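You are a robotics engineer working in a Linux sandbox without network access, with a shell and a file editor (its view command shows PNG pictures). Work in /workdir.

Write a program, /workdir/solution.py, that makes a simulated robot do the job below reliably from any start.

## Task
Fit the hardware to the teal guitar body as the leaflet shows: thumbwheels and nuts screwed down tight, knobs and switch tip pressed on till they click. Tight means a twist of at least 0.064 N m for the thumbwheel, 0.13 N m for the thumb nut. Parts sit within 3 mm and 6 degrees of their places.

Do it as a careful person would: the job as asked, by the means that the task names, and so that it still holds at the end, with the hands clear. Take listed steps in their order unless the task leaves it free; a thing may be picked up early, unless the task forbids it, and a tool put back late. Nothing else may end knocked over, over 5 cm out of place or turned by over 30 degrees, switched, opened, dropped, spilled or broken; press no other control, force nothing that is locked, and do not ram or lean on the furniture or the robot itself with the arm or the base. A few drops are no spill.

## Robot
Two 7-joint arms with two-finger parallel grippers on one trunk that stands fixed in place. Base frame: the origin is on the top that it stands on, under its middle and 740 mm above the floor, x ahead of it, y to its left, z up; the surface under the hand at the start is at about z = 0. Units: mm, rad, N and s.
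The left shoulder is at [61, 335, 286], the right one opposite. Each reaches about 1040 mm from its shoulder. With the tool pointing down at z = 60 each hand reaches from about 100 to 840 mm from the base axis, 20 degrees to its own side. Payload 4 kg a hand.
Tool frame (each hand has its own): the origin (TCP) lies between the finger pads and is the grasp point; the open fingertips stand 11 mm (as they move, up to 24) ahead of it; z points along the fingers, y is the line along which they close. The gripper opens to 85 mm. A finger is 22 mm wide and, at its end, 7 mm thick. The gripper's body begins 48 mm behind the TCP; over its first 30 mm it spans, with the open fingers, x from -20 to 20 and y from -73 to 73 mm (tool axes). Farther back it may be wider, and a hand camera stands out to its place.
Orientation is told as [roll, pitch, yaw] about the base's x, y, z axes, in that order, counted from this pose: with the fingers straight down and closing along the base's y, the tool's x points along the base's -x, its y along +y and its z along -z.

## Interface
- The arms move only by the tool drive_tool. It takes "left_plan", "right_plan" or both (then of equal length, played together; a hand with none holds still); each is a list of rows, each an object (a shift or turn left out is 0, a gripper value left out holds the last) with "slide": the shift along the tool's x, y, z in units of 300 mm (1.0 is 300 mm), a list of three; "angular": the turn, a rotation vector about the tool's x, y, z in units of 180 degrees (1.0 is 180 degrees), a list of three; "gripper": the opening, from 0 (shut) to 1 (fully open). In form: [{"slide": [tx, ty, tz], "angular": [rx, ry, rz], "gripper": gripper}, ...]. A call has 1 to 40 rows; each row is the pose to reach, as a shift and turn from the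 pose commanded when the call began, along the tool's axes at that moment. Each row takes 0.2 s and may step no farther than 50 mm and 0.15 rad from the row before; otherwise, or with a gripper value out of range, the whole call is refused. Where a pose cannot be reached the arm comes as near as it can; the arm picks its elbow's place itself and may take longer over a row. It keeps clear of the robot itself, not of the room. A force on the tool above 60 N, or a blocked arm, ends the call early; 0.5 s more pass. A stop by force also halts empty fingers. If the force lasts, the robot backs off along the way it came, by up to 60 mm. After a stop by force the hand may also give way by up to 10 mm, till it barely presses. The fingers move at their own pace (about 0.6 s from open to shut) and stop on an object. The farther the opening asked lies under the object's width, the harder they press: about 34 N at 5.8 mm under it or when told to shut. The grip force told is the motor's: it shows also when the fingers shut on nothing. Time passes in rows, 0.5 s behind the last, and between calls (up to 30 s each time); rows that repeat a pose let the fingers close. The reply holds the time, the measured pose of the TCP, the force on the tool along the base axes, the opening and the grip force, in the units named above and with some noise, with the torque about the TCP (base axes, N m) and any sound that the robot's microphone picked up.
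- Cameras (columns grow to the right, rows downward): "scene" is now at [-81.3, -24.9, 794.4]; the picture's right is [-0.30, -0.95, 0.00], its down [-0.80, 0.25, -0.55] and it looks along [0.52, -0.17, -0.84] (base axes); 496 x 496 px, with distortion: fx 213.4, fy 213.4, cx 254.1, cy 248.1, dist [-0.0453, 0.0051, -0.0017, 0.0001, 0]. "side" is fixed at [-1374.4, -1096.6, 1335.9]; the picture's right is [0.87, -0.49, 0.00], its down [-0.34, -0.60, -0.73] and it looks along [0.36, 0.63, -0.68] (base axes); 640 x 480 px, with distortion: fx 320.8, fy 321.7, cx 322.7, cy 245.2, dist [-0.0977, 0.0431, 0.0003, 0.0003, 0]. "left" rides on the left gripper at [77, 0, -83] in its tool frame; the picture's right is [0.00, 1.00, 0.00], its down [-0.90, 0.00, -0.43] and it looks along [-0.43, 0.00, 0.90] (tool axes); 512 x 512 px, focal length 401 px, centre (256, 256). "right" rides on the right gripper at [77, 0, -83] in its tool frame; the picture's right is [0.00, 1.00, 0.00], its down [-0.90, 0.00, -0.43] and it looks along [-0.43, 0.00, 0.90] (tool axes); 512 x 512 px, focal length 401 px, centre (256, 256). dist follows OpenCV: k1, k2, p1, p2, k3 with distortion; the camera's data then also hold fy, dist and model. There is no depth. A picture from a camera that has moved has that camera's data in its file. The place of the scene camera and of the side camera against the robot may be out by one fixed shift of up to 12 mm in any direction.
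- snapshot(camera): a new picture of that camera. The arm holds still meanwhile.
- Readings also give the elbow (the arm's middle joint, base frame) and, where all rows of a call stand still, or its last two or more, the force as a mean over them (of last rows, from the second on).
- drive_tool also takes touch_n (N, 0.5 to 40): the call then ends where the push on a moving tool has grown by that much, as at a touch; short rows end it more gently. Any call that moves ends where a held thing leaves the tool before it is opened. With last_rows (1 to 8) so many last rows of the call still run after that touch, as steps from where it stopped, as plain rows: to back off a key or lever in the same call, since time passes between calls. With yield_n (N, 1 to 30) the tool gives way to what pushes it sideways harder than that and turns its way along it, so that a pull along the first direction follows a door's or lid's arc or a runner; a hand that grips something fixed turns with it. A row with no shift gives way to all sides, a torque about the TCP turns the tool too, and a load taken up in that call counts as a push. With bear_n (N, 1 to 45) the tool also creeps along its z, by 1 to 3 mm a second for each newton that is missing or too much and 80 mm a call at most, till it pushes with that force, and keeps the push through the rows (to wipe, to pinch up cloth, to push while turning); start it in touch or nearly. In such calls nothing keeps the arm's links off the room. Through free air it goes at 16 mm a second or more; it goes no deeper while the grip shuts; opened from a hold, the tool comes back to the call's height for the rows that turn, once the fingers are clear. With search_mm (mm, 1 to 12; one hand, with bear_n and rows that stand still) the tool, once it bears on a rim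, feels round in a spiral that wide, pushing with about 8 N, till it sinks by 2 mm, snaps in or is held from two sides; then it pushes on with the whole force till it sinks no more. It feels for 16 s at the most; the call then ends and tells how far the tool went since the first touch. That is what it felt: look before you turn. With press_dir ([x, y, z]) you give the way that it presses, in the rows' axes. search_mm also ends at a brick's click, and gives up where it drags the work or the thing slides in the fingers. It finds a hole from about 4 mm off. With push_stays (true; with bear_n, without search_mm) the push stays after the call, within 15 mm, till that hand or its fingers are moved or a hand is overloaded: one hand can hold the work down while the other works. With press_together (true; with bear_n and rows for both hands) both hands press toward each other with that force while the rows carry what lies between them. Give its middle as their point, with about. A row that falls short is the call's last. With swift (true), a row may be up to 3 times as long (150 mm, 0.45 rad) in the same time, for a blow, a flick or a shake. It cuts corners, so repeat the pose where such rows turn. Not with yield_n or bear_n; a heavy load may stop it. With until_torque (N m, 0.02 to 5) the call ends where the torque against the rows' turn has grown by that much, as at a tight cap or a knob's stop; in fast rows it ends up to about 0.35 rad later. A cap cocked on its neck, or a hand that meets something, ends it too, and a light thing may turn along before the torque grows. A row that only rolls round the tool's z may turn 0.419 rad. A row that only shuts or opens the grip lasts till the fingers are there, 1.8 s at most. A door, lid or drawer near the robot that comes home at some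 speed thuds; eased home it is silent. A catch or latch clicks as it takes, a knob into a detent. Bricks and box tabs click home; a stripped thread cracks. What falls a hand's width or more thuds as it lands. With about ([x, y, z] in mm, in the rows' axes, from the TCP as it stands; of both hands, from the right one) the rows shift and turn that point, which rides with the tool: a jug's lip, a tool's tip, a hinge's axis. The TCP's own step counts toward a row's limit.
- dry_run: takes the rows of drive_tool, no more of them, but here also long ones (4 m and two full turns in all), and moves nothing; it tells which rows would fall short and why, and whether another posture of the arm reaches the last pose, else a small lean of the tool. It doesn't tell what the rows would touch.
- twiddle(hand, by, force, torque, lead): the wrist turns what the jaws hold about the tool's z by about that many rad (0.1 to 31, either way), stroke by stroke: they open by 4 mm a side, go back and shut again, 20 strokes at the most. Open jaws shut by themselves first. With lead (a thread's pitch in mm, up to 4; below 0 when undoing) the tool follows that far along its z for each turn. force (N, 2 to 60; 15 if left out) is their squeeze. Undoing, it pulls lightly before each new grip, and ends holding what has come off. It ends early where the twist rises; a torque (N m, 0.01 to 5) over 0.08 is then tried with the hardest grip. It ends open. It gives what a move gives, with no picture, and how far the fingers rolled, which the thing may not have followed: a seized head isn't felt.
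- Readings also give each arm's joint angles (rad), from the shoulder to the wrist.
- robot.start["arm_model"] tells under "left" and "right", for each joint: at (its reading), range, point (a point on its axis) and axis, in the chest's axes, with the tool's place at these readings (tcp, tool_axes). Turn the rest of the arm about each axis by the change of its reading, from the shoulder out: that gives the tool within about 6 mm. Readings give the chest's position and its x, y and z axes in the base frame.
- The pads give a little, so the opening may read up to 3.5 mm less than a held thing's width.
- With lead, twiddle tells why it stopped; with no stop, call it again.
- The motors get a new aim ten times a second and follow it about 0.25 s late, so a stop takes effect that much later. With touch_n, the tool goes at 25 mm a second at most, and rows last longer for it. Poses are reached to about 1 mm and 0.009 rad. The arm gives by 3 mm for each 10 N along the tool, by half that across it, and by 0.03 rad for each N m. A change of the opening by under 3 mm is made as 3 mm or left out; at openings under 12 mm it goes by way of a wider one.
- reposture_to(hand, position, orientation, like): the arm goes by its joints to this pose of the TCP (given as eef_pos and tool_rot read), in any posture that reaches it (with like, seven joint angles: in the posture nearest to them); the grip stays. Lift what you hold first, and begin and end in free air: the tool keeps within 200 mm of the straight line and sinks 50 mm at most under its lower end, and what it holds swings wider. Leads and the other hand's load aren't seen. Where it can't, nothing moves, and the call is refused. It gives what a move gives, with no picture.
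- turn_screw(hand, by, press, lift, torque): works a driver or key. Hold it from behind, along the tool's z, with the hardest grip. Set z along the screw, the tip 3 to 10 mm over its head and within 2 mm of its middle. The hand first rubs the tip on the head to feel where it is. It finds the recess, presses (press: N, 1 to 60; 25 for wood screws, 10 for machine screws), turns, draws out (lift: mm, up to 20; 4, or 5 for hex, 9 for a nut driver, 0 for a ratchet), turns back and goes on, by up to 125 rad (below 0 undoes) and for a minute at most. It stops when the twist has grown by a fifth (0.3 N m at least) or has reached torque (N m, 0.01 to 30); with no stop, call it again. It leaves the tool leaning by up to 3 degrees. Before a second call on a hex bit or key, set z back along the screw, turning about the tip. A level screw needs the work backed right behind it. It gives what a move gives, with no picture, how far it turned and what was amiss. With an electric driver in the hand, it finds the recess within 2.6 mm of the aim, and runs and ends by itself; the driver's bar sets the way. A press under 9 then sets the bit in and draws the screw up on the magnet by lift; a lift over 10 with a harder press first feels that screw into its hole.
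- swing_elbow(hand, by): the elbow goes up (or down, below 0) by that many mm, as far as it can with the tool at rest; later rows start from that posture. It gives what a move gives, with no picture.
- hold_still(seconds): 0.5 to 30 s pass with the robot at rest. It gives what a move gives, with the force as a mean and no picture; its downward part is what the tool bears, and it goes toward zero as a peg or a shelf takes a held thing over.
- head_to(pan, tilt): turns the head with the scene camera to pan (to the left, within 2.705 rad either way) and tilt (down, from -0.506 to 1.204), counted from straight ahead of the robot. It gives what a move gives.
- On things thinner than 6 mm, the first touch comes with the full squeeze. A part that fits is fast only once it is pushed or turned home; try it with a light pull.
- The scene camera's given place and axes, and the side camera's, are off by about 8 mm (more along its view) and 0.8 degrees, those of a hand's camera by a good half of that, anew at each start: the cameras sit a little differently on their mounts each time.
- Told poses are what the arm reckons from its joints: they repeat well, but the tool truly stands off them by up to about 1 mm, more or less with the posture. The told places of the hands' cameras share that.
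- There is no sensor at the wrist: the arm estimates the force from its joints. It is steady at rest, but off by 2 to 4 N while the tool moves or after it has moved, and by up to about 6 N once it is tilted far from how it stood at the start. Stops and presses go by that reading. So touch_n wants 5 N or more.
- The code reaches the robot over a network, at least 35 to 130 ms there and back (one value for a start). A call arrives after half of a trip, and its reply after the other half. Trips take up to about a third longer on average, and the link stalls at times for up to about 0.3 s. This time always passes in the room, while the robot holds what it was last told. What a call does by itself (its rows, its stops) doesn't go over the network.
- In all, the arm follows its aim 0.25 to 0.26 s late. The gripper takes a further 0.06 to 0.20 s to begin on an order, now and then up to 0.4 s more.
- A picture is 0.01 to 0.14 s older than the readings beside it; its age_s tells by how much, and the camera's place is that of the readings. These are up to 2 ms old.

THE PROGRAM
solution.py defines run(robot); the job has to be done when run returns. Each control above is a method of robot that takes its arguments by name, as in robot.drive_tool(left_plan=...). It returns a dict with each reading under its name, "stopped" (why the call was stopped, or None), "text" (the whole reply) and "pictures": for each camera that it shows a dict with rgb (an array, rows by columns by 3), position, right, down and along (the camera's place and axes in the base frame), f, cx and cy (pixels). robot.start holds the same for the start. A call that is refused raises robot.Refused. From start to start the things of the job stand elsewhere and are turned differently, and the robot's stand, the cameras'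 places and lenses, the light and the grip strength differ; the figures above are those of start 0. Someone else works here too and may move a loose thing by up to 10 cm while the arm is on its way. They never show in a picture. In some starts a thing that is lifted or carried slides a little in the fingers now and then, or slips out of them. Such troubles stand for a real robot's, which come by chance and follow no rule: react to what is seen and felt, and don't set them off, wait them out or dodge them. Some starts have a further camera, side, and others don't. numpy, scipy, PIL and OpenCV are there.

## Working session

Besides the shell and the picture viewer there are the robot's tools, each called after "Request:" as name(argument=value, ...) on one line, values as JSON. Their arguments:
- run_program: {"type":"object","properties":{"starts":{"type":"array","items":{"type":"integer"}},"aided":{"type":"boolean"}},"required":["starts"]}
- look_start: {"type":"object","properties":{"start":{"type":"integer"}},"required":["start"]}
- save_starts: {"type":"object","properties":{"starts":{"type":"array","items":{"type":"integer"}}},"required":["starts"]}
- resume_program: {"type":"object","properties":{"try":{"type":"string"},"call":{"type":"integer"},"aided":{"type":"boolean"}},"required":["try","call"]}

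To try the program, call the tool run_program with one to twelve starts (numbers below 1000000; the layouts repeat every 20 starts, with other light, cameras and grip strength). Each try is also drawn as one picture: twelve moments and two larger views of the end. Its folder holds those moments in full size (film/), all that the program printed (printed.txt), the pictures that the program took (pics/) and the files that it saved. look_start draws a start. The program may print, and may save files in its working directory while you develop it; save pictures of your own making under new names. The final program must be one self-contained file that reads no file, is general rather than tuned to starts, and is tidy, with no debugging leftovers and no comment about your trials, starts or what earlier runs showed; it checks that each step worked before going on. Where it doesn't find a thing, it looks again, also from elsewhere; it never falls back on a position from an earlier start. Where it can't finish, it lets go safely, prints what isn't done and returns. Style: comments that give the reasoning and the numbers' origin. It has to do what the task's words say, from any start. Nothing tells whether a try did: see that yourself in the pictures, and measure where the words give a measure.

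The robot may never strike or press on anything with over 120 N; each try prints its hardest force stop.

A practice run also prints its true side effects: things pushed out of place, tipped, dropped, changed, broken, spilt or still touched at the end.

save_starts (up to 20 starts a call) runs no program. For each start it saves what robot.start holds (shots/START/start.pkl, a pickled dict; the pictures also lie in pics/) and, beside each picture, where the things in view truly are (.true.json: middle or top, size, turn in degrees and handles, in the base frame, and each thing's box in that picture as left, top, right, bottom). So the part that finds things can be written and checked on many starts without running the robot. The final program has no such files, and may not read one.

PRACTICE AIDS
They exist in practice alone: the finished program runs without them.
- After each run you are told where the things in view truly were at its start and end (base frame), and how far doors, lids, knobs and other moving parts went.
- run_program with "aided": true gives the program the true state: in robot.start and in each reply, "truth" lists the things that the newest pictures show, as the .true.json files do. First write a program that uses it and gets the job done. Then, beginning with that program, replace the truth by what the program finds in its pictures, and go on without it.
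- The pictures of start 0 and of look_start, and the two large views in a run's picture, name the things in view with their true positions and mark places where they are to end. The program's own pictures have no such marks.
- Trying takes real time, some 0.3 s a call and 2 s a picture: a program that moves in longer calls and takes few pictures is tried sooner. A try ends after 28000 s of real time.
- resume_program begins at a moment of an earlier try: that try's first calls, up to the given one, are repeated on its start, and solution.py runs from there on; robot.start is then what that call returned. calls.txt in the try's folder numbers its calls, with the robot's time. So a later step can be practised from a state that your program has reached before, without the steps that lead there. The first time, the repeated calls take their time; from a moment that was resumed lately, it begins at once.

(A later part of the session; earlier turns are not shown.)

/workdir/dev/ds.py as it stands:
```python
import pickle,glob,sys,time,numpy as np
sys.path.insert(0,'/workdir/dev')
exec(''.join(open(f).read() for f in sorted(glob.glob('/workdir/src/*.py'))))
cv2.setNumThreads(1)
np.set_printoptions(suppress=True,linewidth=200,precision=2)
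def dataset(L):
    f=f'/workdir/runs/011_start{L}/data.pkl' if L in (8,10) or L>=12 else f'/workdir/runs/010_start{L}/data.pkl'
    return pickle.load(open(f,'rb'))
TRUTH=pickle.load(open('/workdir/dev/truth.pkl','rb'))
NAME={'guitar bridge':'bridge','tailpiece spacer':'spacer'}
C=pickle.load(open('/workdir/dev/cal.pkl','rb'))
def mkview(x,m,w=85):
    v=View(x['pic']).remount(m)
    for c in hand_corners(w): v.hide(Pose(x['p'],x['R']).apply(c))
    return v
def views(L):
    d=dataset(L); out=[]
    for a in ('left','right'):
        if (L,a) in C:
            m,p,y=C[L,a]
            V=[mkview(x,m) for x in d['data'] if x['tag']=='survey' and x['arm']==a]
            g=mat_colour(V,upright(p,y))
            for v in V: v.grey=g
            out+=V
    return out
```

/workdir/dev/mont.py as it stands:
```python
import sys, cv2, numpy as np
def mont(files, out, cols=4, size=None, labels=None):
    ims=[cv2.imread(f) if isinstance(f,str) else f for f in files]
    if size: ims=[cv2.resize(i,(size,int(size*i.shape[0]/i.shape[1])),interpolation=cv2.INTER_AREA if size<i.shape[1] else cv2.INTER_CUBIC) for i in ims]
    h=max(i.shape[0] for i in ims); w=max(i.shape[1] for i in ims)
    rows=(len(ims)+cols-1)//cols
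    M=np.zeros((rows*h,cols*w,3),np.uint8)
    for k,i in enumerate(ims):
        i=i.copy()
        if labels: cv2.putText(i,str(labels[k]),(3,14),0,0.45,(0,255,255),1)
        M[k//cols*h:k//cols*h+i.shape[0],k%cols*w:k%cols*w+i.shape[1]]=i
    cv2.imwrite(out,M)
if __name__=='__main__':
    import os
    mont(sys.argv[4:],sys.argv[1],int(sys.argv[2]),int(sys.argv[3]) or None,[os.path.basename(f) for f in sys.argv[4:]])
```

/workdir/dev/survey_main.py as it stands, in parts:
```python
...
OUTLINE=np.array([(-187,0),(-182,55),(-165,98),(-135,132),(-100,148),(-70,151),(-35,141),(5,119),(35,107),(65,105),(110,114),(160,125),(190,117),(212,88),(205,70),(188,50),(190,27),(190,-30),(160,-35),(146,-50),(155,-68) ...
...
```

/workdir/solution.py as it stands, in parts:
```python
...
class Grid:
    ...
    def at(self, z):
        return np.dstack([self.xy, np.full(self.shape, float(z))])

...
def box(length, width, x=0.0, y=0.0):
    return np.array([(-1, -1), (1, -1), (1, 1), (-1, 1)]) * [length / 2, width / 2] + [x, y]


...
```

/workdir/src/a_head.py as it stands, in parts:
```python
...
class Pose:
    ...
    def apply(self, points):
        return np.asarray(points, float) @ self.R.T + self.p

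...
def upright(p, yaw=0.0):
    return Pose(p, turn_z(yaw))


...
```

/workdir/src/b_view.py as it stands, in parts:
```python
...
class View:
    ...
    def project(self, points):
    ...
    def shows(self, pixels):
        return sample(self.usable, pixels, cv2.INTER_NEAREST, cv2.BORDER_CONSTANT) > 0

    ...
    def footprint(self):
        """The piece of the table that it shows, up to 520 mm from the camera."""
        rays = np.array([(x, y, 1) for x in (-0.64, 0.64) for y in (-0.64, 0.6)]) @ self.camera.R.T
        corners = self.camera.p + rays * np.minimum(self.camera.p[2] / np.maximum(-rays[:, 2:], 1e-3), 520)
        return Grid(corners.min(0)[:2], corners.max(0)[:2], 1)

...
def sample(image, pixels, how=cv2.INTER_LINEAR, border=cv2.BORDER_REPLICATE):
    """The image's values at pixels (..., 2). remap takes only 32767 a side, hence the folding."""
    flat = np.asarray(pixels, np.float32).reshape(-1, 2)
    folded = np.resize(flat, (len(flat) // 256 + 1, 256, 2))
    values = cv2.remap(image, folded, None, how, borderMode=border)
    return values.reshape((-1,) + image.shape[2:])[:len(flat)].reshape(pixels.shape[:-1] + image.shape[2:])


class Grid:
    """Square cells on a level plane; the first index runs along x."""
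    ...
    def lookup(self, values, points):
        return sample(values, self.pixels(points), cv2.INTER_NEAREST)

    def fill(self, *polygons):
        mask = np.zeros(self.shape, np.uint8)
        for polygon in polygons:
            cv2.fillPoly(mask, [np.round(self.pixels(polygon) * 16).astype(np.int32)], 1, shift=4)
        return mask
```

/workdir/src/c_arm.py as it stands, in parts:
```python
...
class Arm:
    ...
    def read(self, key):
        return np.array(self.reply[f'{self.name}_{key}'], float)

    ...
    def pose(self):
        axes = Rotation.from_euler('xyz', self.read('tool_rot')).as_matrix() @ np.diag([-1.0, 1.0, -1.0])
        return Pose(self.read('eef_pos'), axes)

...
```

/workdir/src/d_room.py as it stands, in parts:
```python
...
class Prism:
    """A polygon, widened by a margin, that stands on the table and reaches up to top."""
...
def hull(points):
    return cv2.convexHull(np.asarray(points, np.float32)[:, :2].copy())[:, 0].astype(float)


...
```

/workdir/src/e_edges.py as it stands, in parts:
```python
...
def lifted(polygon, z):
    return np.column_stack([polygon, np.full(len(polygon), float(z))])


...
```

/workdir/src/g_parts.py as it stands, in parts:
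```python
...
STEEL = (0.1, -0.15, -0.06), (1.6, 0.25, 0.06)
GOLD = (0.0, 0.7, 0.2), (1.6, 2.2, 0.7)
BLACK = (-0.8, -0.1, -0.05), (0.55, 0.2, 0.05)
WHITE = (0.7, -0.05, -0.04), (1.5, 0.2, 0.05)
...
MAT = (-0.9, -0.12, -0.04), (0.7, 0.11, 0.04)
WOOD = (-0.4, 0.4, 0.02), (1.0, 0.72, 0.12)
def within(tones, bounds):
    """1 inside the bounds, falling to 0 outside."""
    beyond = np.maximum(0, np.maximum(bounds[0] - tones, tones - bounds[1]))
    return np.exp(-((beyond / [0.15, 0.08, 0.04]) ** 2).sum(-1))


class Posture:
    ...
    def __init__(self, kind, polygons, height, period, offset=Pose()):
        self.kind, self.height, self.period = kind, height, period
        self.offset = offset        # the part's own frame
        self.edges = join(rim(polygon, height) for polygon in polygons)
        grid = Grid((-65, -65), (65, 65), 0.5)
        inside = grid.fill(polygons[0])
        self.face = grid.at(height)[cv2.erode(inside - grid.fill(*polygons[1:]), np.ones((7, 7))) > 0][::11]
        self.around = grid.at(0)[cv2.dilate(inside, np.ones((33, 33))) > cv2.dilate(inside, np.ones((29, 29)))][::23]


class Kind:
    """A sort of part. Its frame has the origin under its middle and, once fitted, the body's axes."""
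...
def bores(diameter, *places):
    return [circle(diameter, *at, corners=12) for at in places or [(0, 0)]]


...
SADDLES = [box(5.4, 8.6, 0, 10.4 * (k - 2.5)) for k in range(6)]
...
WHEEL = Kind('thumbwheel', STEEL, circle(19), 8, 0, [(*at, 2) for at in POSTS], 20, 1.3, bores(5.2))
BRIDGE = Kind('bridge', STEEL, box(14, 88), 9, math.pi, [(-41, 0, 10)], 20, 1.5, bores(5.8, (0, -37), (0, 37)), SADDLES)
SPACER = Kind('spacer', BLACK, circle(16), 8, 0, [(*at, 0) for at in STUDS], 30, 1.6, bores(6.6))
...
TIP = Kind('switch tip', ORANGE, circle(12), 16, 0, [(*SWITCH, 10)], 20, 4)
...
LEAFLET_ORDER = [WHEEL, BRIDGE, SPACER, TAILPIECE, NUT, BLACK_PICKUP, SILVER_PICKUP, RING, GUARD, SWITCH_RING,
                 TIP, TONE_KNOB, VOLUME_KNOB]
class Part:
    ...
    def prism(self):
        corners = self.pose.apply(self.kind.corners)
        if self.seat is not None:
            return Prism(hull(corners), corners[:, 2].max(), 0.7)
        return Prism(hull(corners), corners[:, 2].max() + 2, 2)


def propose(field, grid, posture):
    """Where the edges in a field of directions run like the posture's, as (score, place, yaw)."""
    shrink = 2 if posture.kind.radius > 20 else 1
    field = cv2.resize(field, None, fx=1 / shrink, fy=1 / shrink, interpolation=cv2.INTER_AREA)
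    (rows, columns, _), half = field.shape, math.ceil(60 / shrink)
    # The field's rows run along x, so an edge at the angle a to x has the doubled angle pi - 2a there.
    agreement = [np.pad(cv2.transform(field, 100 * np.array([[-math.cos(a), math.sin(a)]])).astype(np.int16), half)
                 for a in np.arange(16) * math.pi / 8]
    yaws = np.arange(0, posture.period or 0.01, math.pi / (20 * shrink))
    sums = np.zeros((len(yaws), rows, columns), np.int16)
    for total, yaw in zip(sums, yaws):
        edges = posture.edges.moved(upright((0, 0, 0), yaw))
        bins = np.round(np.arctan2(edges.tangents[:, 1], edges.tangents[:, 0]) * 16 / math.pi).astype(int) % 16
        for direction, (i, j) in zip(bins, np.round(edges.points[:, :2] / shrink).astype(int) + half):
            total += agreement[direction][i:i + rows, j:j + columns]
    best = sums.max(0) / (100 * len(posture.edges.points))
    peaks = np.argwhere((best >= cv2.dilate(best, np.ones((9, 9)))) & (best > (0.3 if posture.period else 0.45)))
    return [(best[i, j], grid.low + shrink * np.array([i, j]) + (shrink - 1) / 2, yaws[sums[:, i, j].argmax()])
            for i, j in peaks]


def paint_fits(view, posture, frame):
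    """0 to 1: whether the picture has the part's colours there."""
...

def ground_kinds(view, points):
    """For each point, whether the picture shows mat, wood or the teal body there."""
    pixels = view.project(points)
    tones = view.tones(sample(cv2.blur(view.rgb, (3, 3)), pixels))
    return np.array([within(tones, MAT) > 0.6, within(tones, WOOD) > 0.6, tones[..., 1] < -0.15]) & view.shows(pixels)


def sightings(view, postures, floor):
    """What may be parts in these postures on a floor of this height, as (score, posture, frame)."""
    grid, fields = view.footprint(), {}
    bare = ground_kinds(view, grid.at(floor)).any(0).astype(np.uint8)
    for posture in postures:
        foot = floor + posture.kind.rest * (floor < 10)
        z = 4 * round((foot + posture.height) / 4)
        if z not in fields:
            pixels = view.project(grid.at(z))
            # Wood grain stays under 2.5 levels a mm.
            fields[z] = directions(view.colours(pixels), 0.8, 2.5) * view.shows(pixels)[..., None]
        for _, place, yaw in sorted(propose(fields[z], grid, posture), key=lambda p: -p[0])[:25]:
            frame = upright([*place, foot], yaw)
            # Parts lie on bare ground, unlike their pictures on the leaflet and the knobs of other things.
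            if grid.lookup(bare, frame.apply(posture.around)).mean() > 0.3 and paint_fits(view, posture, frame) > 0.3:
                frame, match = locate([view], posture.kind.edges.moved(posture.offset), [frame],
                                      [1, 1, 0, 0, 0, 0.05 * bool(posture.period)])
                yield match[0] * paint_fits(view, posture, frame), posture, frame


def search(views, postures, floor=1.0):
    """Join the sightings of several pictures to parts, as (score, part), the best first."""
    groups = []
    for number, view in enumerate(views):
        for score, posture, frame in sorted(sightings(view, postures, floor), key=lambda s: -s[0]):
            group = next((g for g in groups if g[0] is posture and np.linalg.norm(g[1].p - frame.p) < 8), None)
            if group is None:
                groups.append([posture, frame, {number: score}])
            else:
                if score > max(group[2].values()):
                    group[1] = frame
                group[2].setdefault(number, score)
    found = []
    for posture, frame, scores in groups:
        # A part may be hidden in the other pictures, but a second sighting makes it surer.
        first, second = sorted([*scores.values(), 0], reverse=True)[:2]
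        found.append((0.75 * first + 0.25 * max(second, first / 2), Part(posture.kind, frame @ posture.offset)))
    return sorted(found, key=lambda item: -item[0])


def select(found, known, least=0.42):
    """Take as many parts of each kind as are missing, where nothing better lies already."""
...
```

View /workdir/dev/v/a.png

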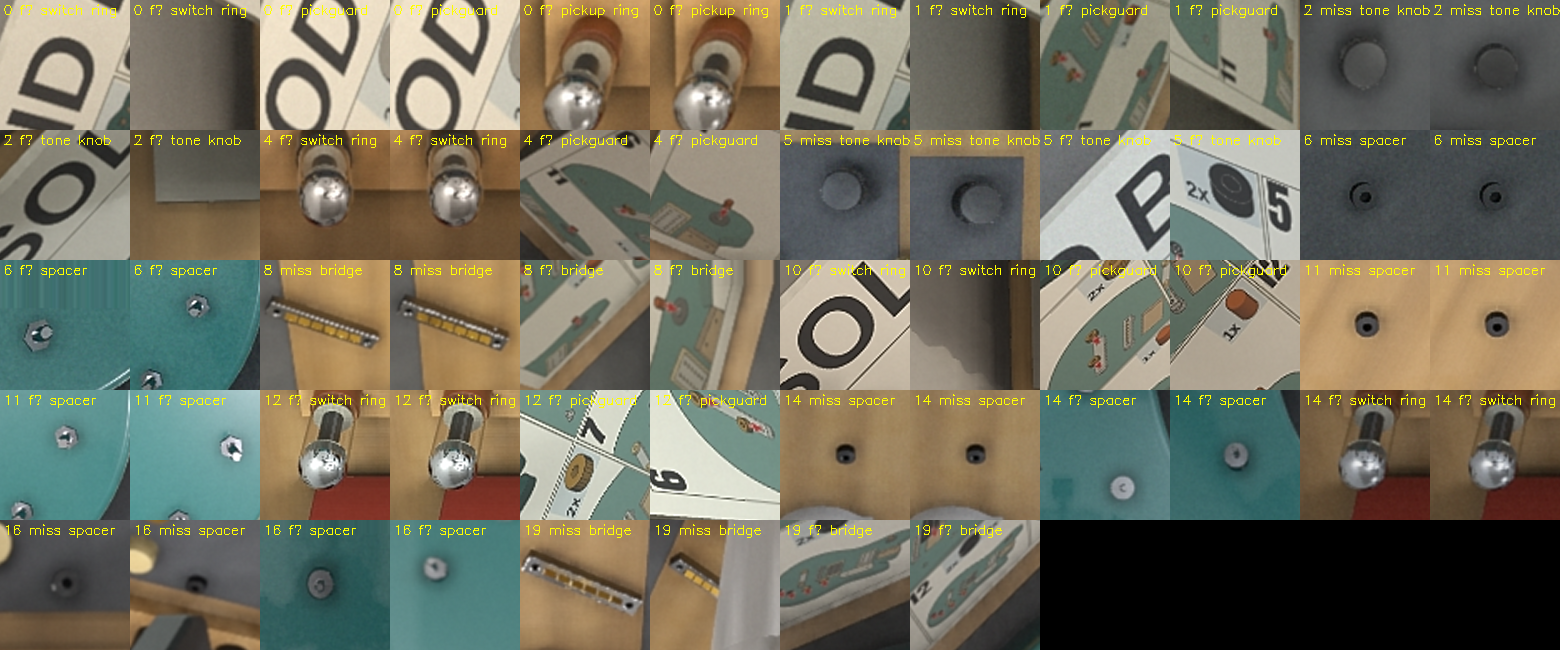

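```bash
cd /workdir && python3 - <<'E'
s=open('src/g_parts.py').read()
s=s.replace("BLACK = (-0.8, -0.1, -0.05), (0.55, 0.2, 0.05)","BLACK = (-1.3, -0.1, -0.05), (0.6, 0.28, 0.06)\nMIXED = (-0.2, -0.15, -0.06), (1.6, 0.9, 0.25)      # steel with gold on it")
s=s.replace("BRIDGE = Kind('bridge', STEEL, box(14, 88), 9, math.pi, [(-41, 0, 10)], 20, 1.5, bores(5.8, (0, -37), (0, 37)), SADDLES)","BRIDGE = Kind('bridge', MIXED, box(14, 88), 9, math.pi, [(-41, 0, 10)], 20, 1.5,\n              bores(5.8, (0, -37), (0, 37)), SADDLES)")
s=s.replace("np.ones((7, 7))) > 0][::11]","np.ones((5, 5))) > 0][::7]")
a=s.index('def propose')
open('src/g_parts.py','w').write(s[:a].rstrip()+'\n')
t=s[a:]
a=t.index('def ground_kinds'); b=t.index('def sightings')
t=t[:a]+t[b:]
t=t.replace('''def sightings(view, postures, floor):
    """What may be parts in these postures on a floor of this height, as (score, posture, frame)."""
    grid, fields = view.footprint(), {}
    bare = ground_kinds(view, grid.at(floor)).any(0).astype(np.uint8)
''','''def sightings(view, postures, room, floor):
    """What may be parts in these postures on a floor of this height, as (score, posture, frame)."""
    grid, fields = view.footprint(), {}
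    bare = (room.bare(view, grid) if floor < 10 else ground_kinds(view, grid.at(floor))[2]).astype(np.uint8)
''')
t=t.replace('''            if grid.lookup(bare, frame.apply(posture.around)).mean() > 0.3 and paint_fits(view, posture, frame) > 0.3:
''','''            free = min(1.0, grid.lookup(bare, frame.apply(posture.around)).mean() / 0.5)
            if free * paint_fits(view, posture, frame) > 0.4:
''').replace("yield match[0] * paint_fits","yield match[0] * free * paint_fits")
t=t.replace("def search(views, postures, floor=1.0):","def search(views, postures, room, floor=1.0):").replace("sightings(view, postures, floor), key","sightings(view, postures, room, floor), key")
room='''

# ---------------------------------------------------------------- the table and what stands on it

def ground_kinds(view, points):
    """For each point, whether the picture shows mat, wood or the teal body there."""
    pixels = view.project(points)
    tones = view.tones(sample(cv2.blur(view.rgb, (3, 3)), pixels))
    return np.array([within(tones, MAT) > 0.6, within(tones, WOOD) > 0.6, tones[..., 1] < -0.15]) & view.shows(pixels)


def opened(mask, size):
    return cv2.morphologyEx(mask.astype(np.uint8), cv2.MORPH_OPEN, np.ones((size, size))) > 0


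class Room:
    """The room above the table. Whatever a camera has looked through onto bare ground is free;
    the rest is taken as filled, up to a little over the leaflet's 265 mm."""
    CELL, LEVELS = 6, 47

    def __init__(self, views, body, prisms):
        self.grid = grid = Grid((-120, body.p[1] - 800), (900, body.p[1] + 800), self.CELL)
        ground = grid.at(MAT_TOP / 2)
        mat, wood, _ = np.sum([ground_kinds(view, ground) for view in views], 0)
        shown = np.sum([view.shows(view.project(ground)) for view in views], 0)
        outline = body.apply(lifted(OUTLINE, 0))
        # Dark grey is mat only if it joins the ground round the body: shade looks just the same.
        pieces, _ = ndimage.label(opened((2 * mat > shown) | (cv2.dilate(grid.fill(outline), np.ones((7, 7))) > 0), 5))
        on_mat = (pieces == grid.lookup(pieces.astype(np.float32), body.p[None])[0]) & (2 * mat > shown)
        self.mat = cv2.boxPoints(cv2.minAreaRect(grid.xy[on_mat].astype(np.float32)))
        self.on_mat = grid.fill(self.mat)
        table = hull(np.vstack([grid.xy[opened(wood > 0, 5)], self.mat]))
        self.wall = table[:, 0].max()
        heights = np.min([self.carve(view, [Prism(outline, BODY_TOP), *prisms]) for view in views], 0)
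        # The robot's own feet, which stand before x = 130, and the parts have their exact shapes instead.
        tall = opened((heights > 30) & (grid.fill(table) > 0) & (ground[..., 0] > 130), 3)
        # A holder of wood passes for table, so things get a low, wide foot.
        foot = cv2.dilate(tall.astype(np.uint8), cv2.getStructuringElement(cv2.MORPH_ELLIPSE, (5, 5)))
        self.heights = np.where(tall, heights, 30 * foot)
        free = self.heights[..., None] <= np.arange(self.LEVELS + 30) * self.CELL
        self.space = ndimage.distance_transform_edt(free) * self.CELL
        level = (self.on_mat == 1) & (mat > 0), (self.on_mat == 0) & (wood > 0) & (ground[..., 0] > 130)
        self.flat = sum(ndimage.distance_transform_edt(ndimage.binary_fill_holes(area) & (foot == 0)
                                                       & (self.on_mat == 1 - k)) for k, area in enumerate(level)) * self.CELL

    def bare(self, view, grid):
        mat, wood, _ = ground_kinds(view, grid.at(MAT_TOP / 2))
        return wood | mat & (grid.fill(self.mat) > 0)

    def carve(self, view, prisms):
        """For each cell, the lowest height at which this camera looks past it at the ground."""
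        grid, eye = self.grid, view.camera.p

        def cast(xy, z):
            return eye[:2] + (xy - eye[:2]) * eye[2] / max(eye[2] - z, 1)

        known = grid.fill(*(hull(np.vstack([prism.polygon, cast(prism.polygon, prism.top)])) for prism in prisms[1:]),
                          prisms[0].polygon, cast(prisms[0].polygon, prisms[0].top))
        passable = (self.bare(view, grid) | (known > 0) & view.shows(view.project(grid.at(0)))).astype(np.uint8)
        heights = np.full(grid.shape, self.LEVELS * self.CELL)
        for z in range((self.LEVELS - 1) * self.CELL, -1, -self.CELL):
            if z < eye[2] - 40:
                heights[sample(passable, grid.pixels(cast(grid.xy, z)), cv2.INTER_NEAREST, cv2.BORDER_CONSTANT) > 0] = z
        return heights

    def floor(self, point):
        return MAT_TOP * float(self.grid.lookup(self.on_mat, np.array([point]))[0])

    def gaps(self, centres, radii):
        cells = (centres - [*self.grid.low, 0]) / self.CELL
        space = ndimage.map_coordinates(self.space, np.moveaxis(cells, -1, 0), order=1, mode='nearest')
        return np.minimum(space - self.CELL, self.wall - centres[..., 0]) - radii


# ---------------------------------------------------------------- finding parts

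'''
open('src/h_find.py','w').write(room+t)
E
cat > dev/t_find.py <<'E'
from ds import *
def one(L):
    t=time.time(); V=views(L); b=upright(*C[L,'left'][1:]); room=Room(V,b,[]); t1=time.time()-t
    R=search(V,[k.lying if k is TIP else k.standing for k in LEAFLET_ORDER],room)
    P=select(R,[]); room=Room(V,b,[p.prism() for p in P])
    im=cv2.applyColorMap(np.clip(room.heights*.9,0,255).astype(np.uint8),cv2.COLORMAP_JET); im[room.heights==0]=(np.clip(room.flat*4,0,255)[room.heights==0,None]*[.7,.7,.7])
    im=cv2.resize(im,None,fx=1.5,fy=1.5,interpolation=cv2.INTER_NEAREST)
    for poly,c in [(room.mat,(0,255,0)),(b.apply(lifted(OUTLINE,0)),(255,255,0))]+[(p.prism().polygon,(255,0,255)) for p in P]: cv2.polylines(im,[np.round((room.grid.pixels(poly)+.5)*1.5).astype(np.int32)],True,c)
    return [(s,p.kind.name,p.pose.p,p.pose.R) for s,p in R],t1,np.ascontiguousarray(im[::-1,::-1])
if __name__=='__main__':
    from multiprocessing import Pool
    from mont import mont
    R=Pool(2).map(one,range(20)); print([round(r[1]) for r in R]); pickle.dump([r[0] for r in R],open('dev/find.pkl','wb'))
    mont([r[2] for r in R],'dev/v/b.png',4,None,range(20))
E
sed -i "s/^    nxt=.*/    nxt=[(round(float(s),2),p.kind.name) for s,p in F if p not in P and all(np.linalg.norm(p.middle-q.middle)>q.kind.radius+5 for q in P)][:2]/" dev/t_find2.py
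OMP_NUM_THREADS=1 python3 dev/t_find.py && python3 dev/t_find2.py
```

```text
[1, 1, 1, 1, 1, 1, 1, 1, 1, 1, 1, 1, 1, 1, 1, 1, 1, 1, 1, 1]
0 15 ['FALSE? switch ring 0.64'] next [(0.65, 'tone knob'), (0.58, 'tone knob')]
1 15 ['FALSE? switch ring 0.57'] next [(0.57, 'tone knob'), (0.57, 'tone knob')]
2 19 [] next [(0.59, 'spacer'), (0.58, 'tone knob')]
3 19 [] next [(0.57, 'tone knob'), (0.53, 'tone knob')]
4 14 ['FALSE? switch ring 0.53'] next [(0.51, 'tailpiece'), (0.5, 'tone knob')]
5 19 [] next [(0.69, 'switch tip'), (0.66, 'spacer')]
6 19 [] next [(0.64, 'tone knob'), (0.63, 'tone knob')]
7 19 [] next [(0.63, 'tone knob'), (0.57, 'tone knob')]
8 19 [] next [(0.51, 'switch ring'), (0.5, 'switch ring')]
9 19 [] next [(0.57, 'switch ring'), (0.56, 'thumbwheel')]
10 16 ['FALSE? switch ring 0.55'] next [(0.53, 'spacer'), (0.49, 'switch tip')]
11 19 [] next [(0.72, 'tone knob'), (0.68, 'tone knob')]
12 14 ['FALSE? switch ring 0.54'] next [(0.55, 'tone knob'), (0.52, 'switch ring')]
13 19 [] next [(0.57, 'tone knob'), (0.57, 'tone knob')]
14 16 ['FALSE? switch ring 0.45'] next [(0.54, 'tone knob'), (0.51, 'tone knob')]
15 19 [] next [(0.53, 'switch ring'), (0.5, 'tailpiece')]
16 19 ['MISS spacer [np.float64(0.39)]', 'FALSE? spacer 0.45'] next [(0.5, 'pickguard'), (0.49, 'switch ring')]
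17 19 [] next [(0.6, 'tone knob'), (0.6, 'tone knob')]
18 19 [] next [(0.51, 'tone knob'), (0.5, 'switch ring')]
19 19 [] next [(0.55, 'tailpiece'), (0.51, 'switch ring')]
volume knob [0.72, 0.75, 0.77, 0.81] 0.935
thumbwheel [0.64, 0.74, 0.83, 0.86] 0.91
tailpiece [0.79, 0.82, 0.83, 0.85] 0.895
thumb nut [0.79, 0.8, 0.82, 0.82] 0.915
tone knob [0.55, 0.6, 0.66, 0.69] 0.805
bridge [0.61, 0.64, 0.65, 0.68] 0.8200000000000001
spacer [0.59, 0.63, 0.67, 0.69] 0.83
switch tip [0.67, 0.69, 0.71, 0.72] 0.765
bridge pickup [0.67, 0.77, 0.79, 0.82] 0.83
pickup ring [0.79, 0.82, 0.84, 0.9] 0.95
pickguard [0.77, 0.92, 0.94, 0.95] 0.96
switch ring [0.76, 0.78, 0.79, 0.82] 0.855
neck pickup [0.72, 0.73, 0.75, 0.78] 0.79
```

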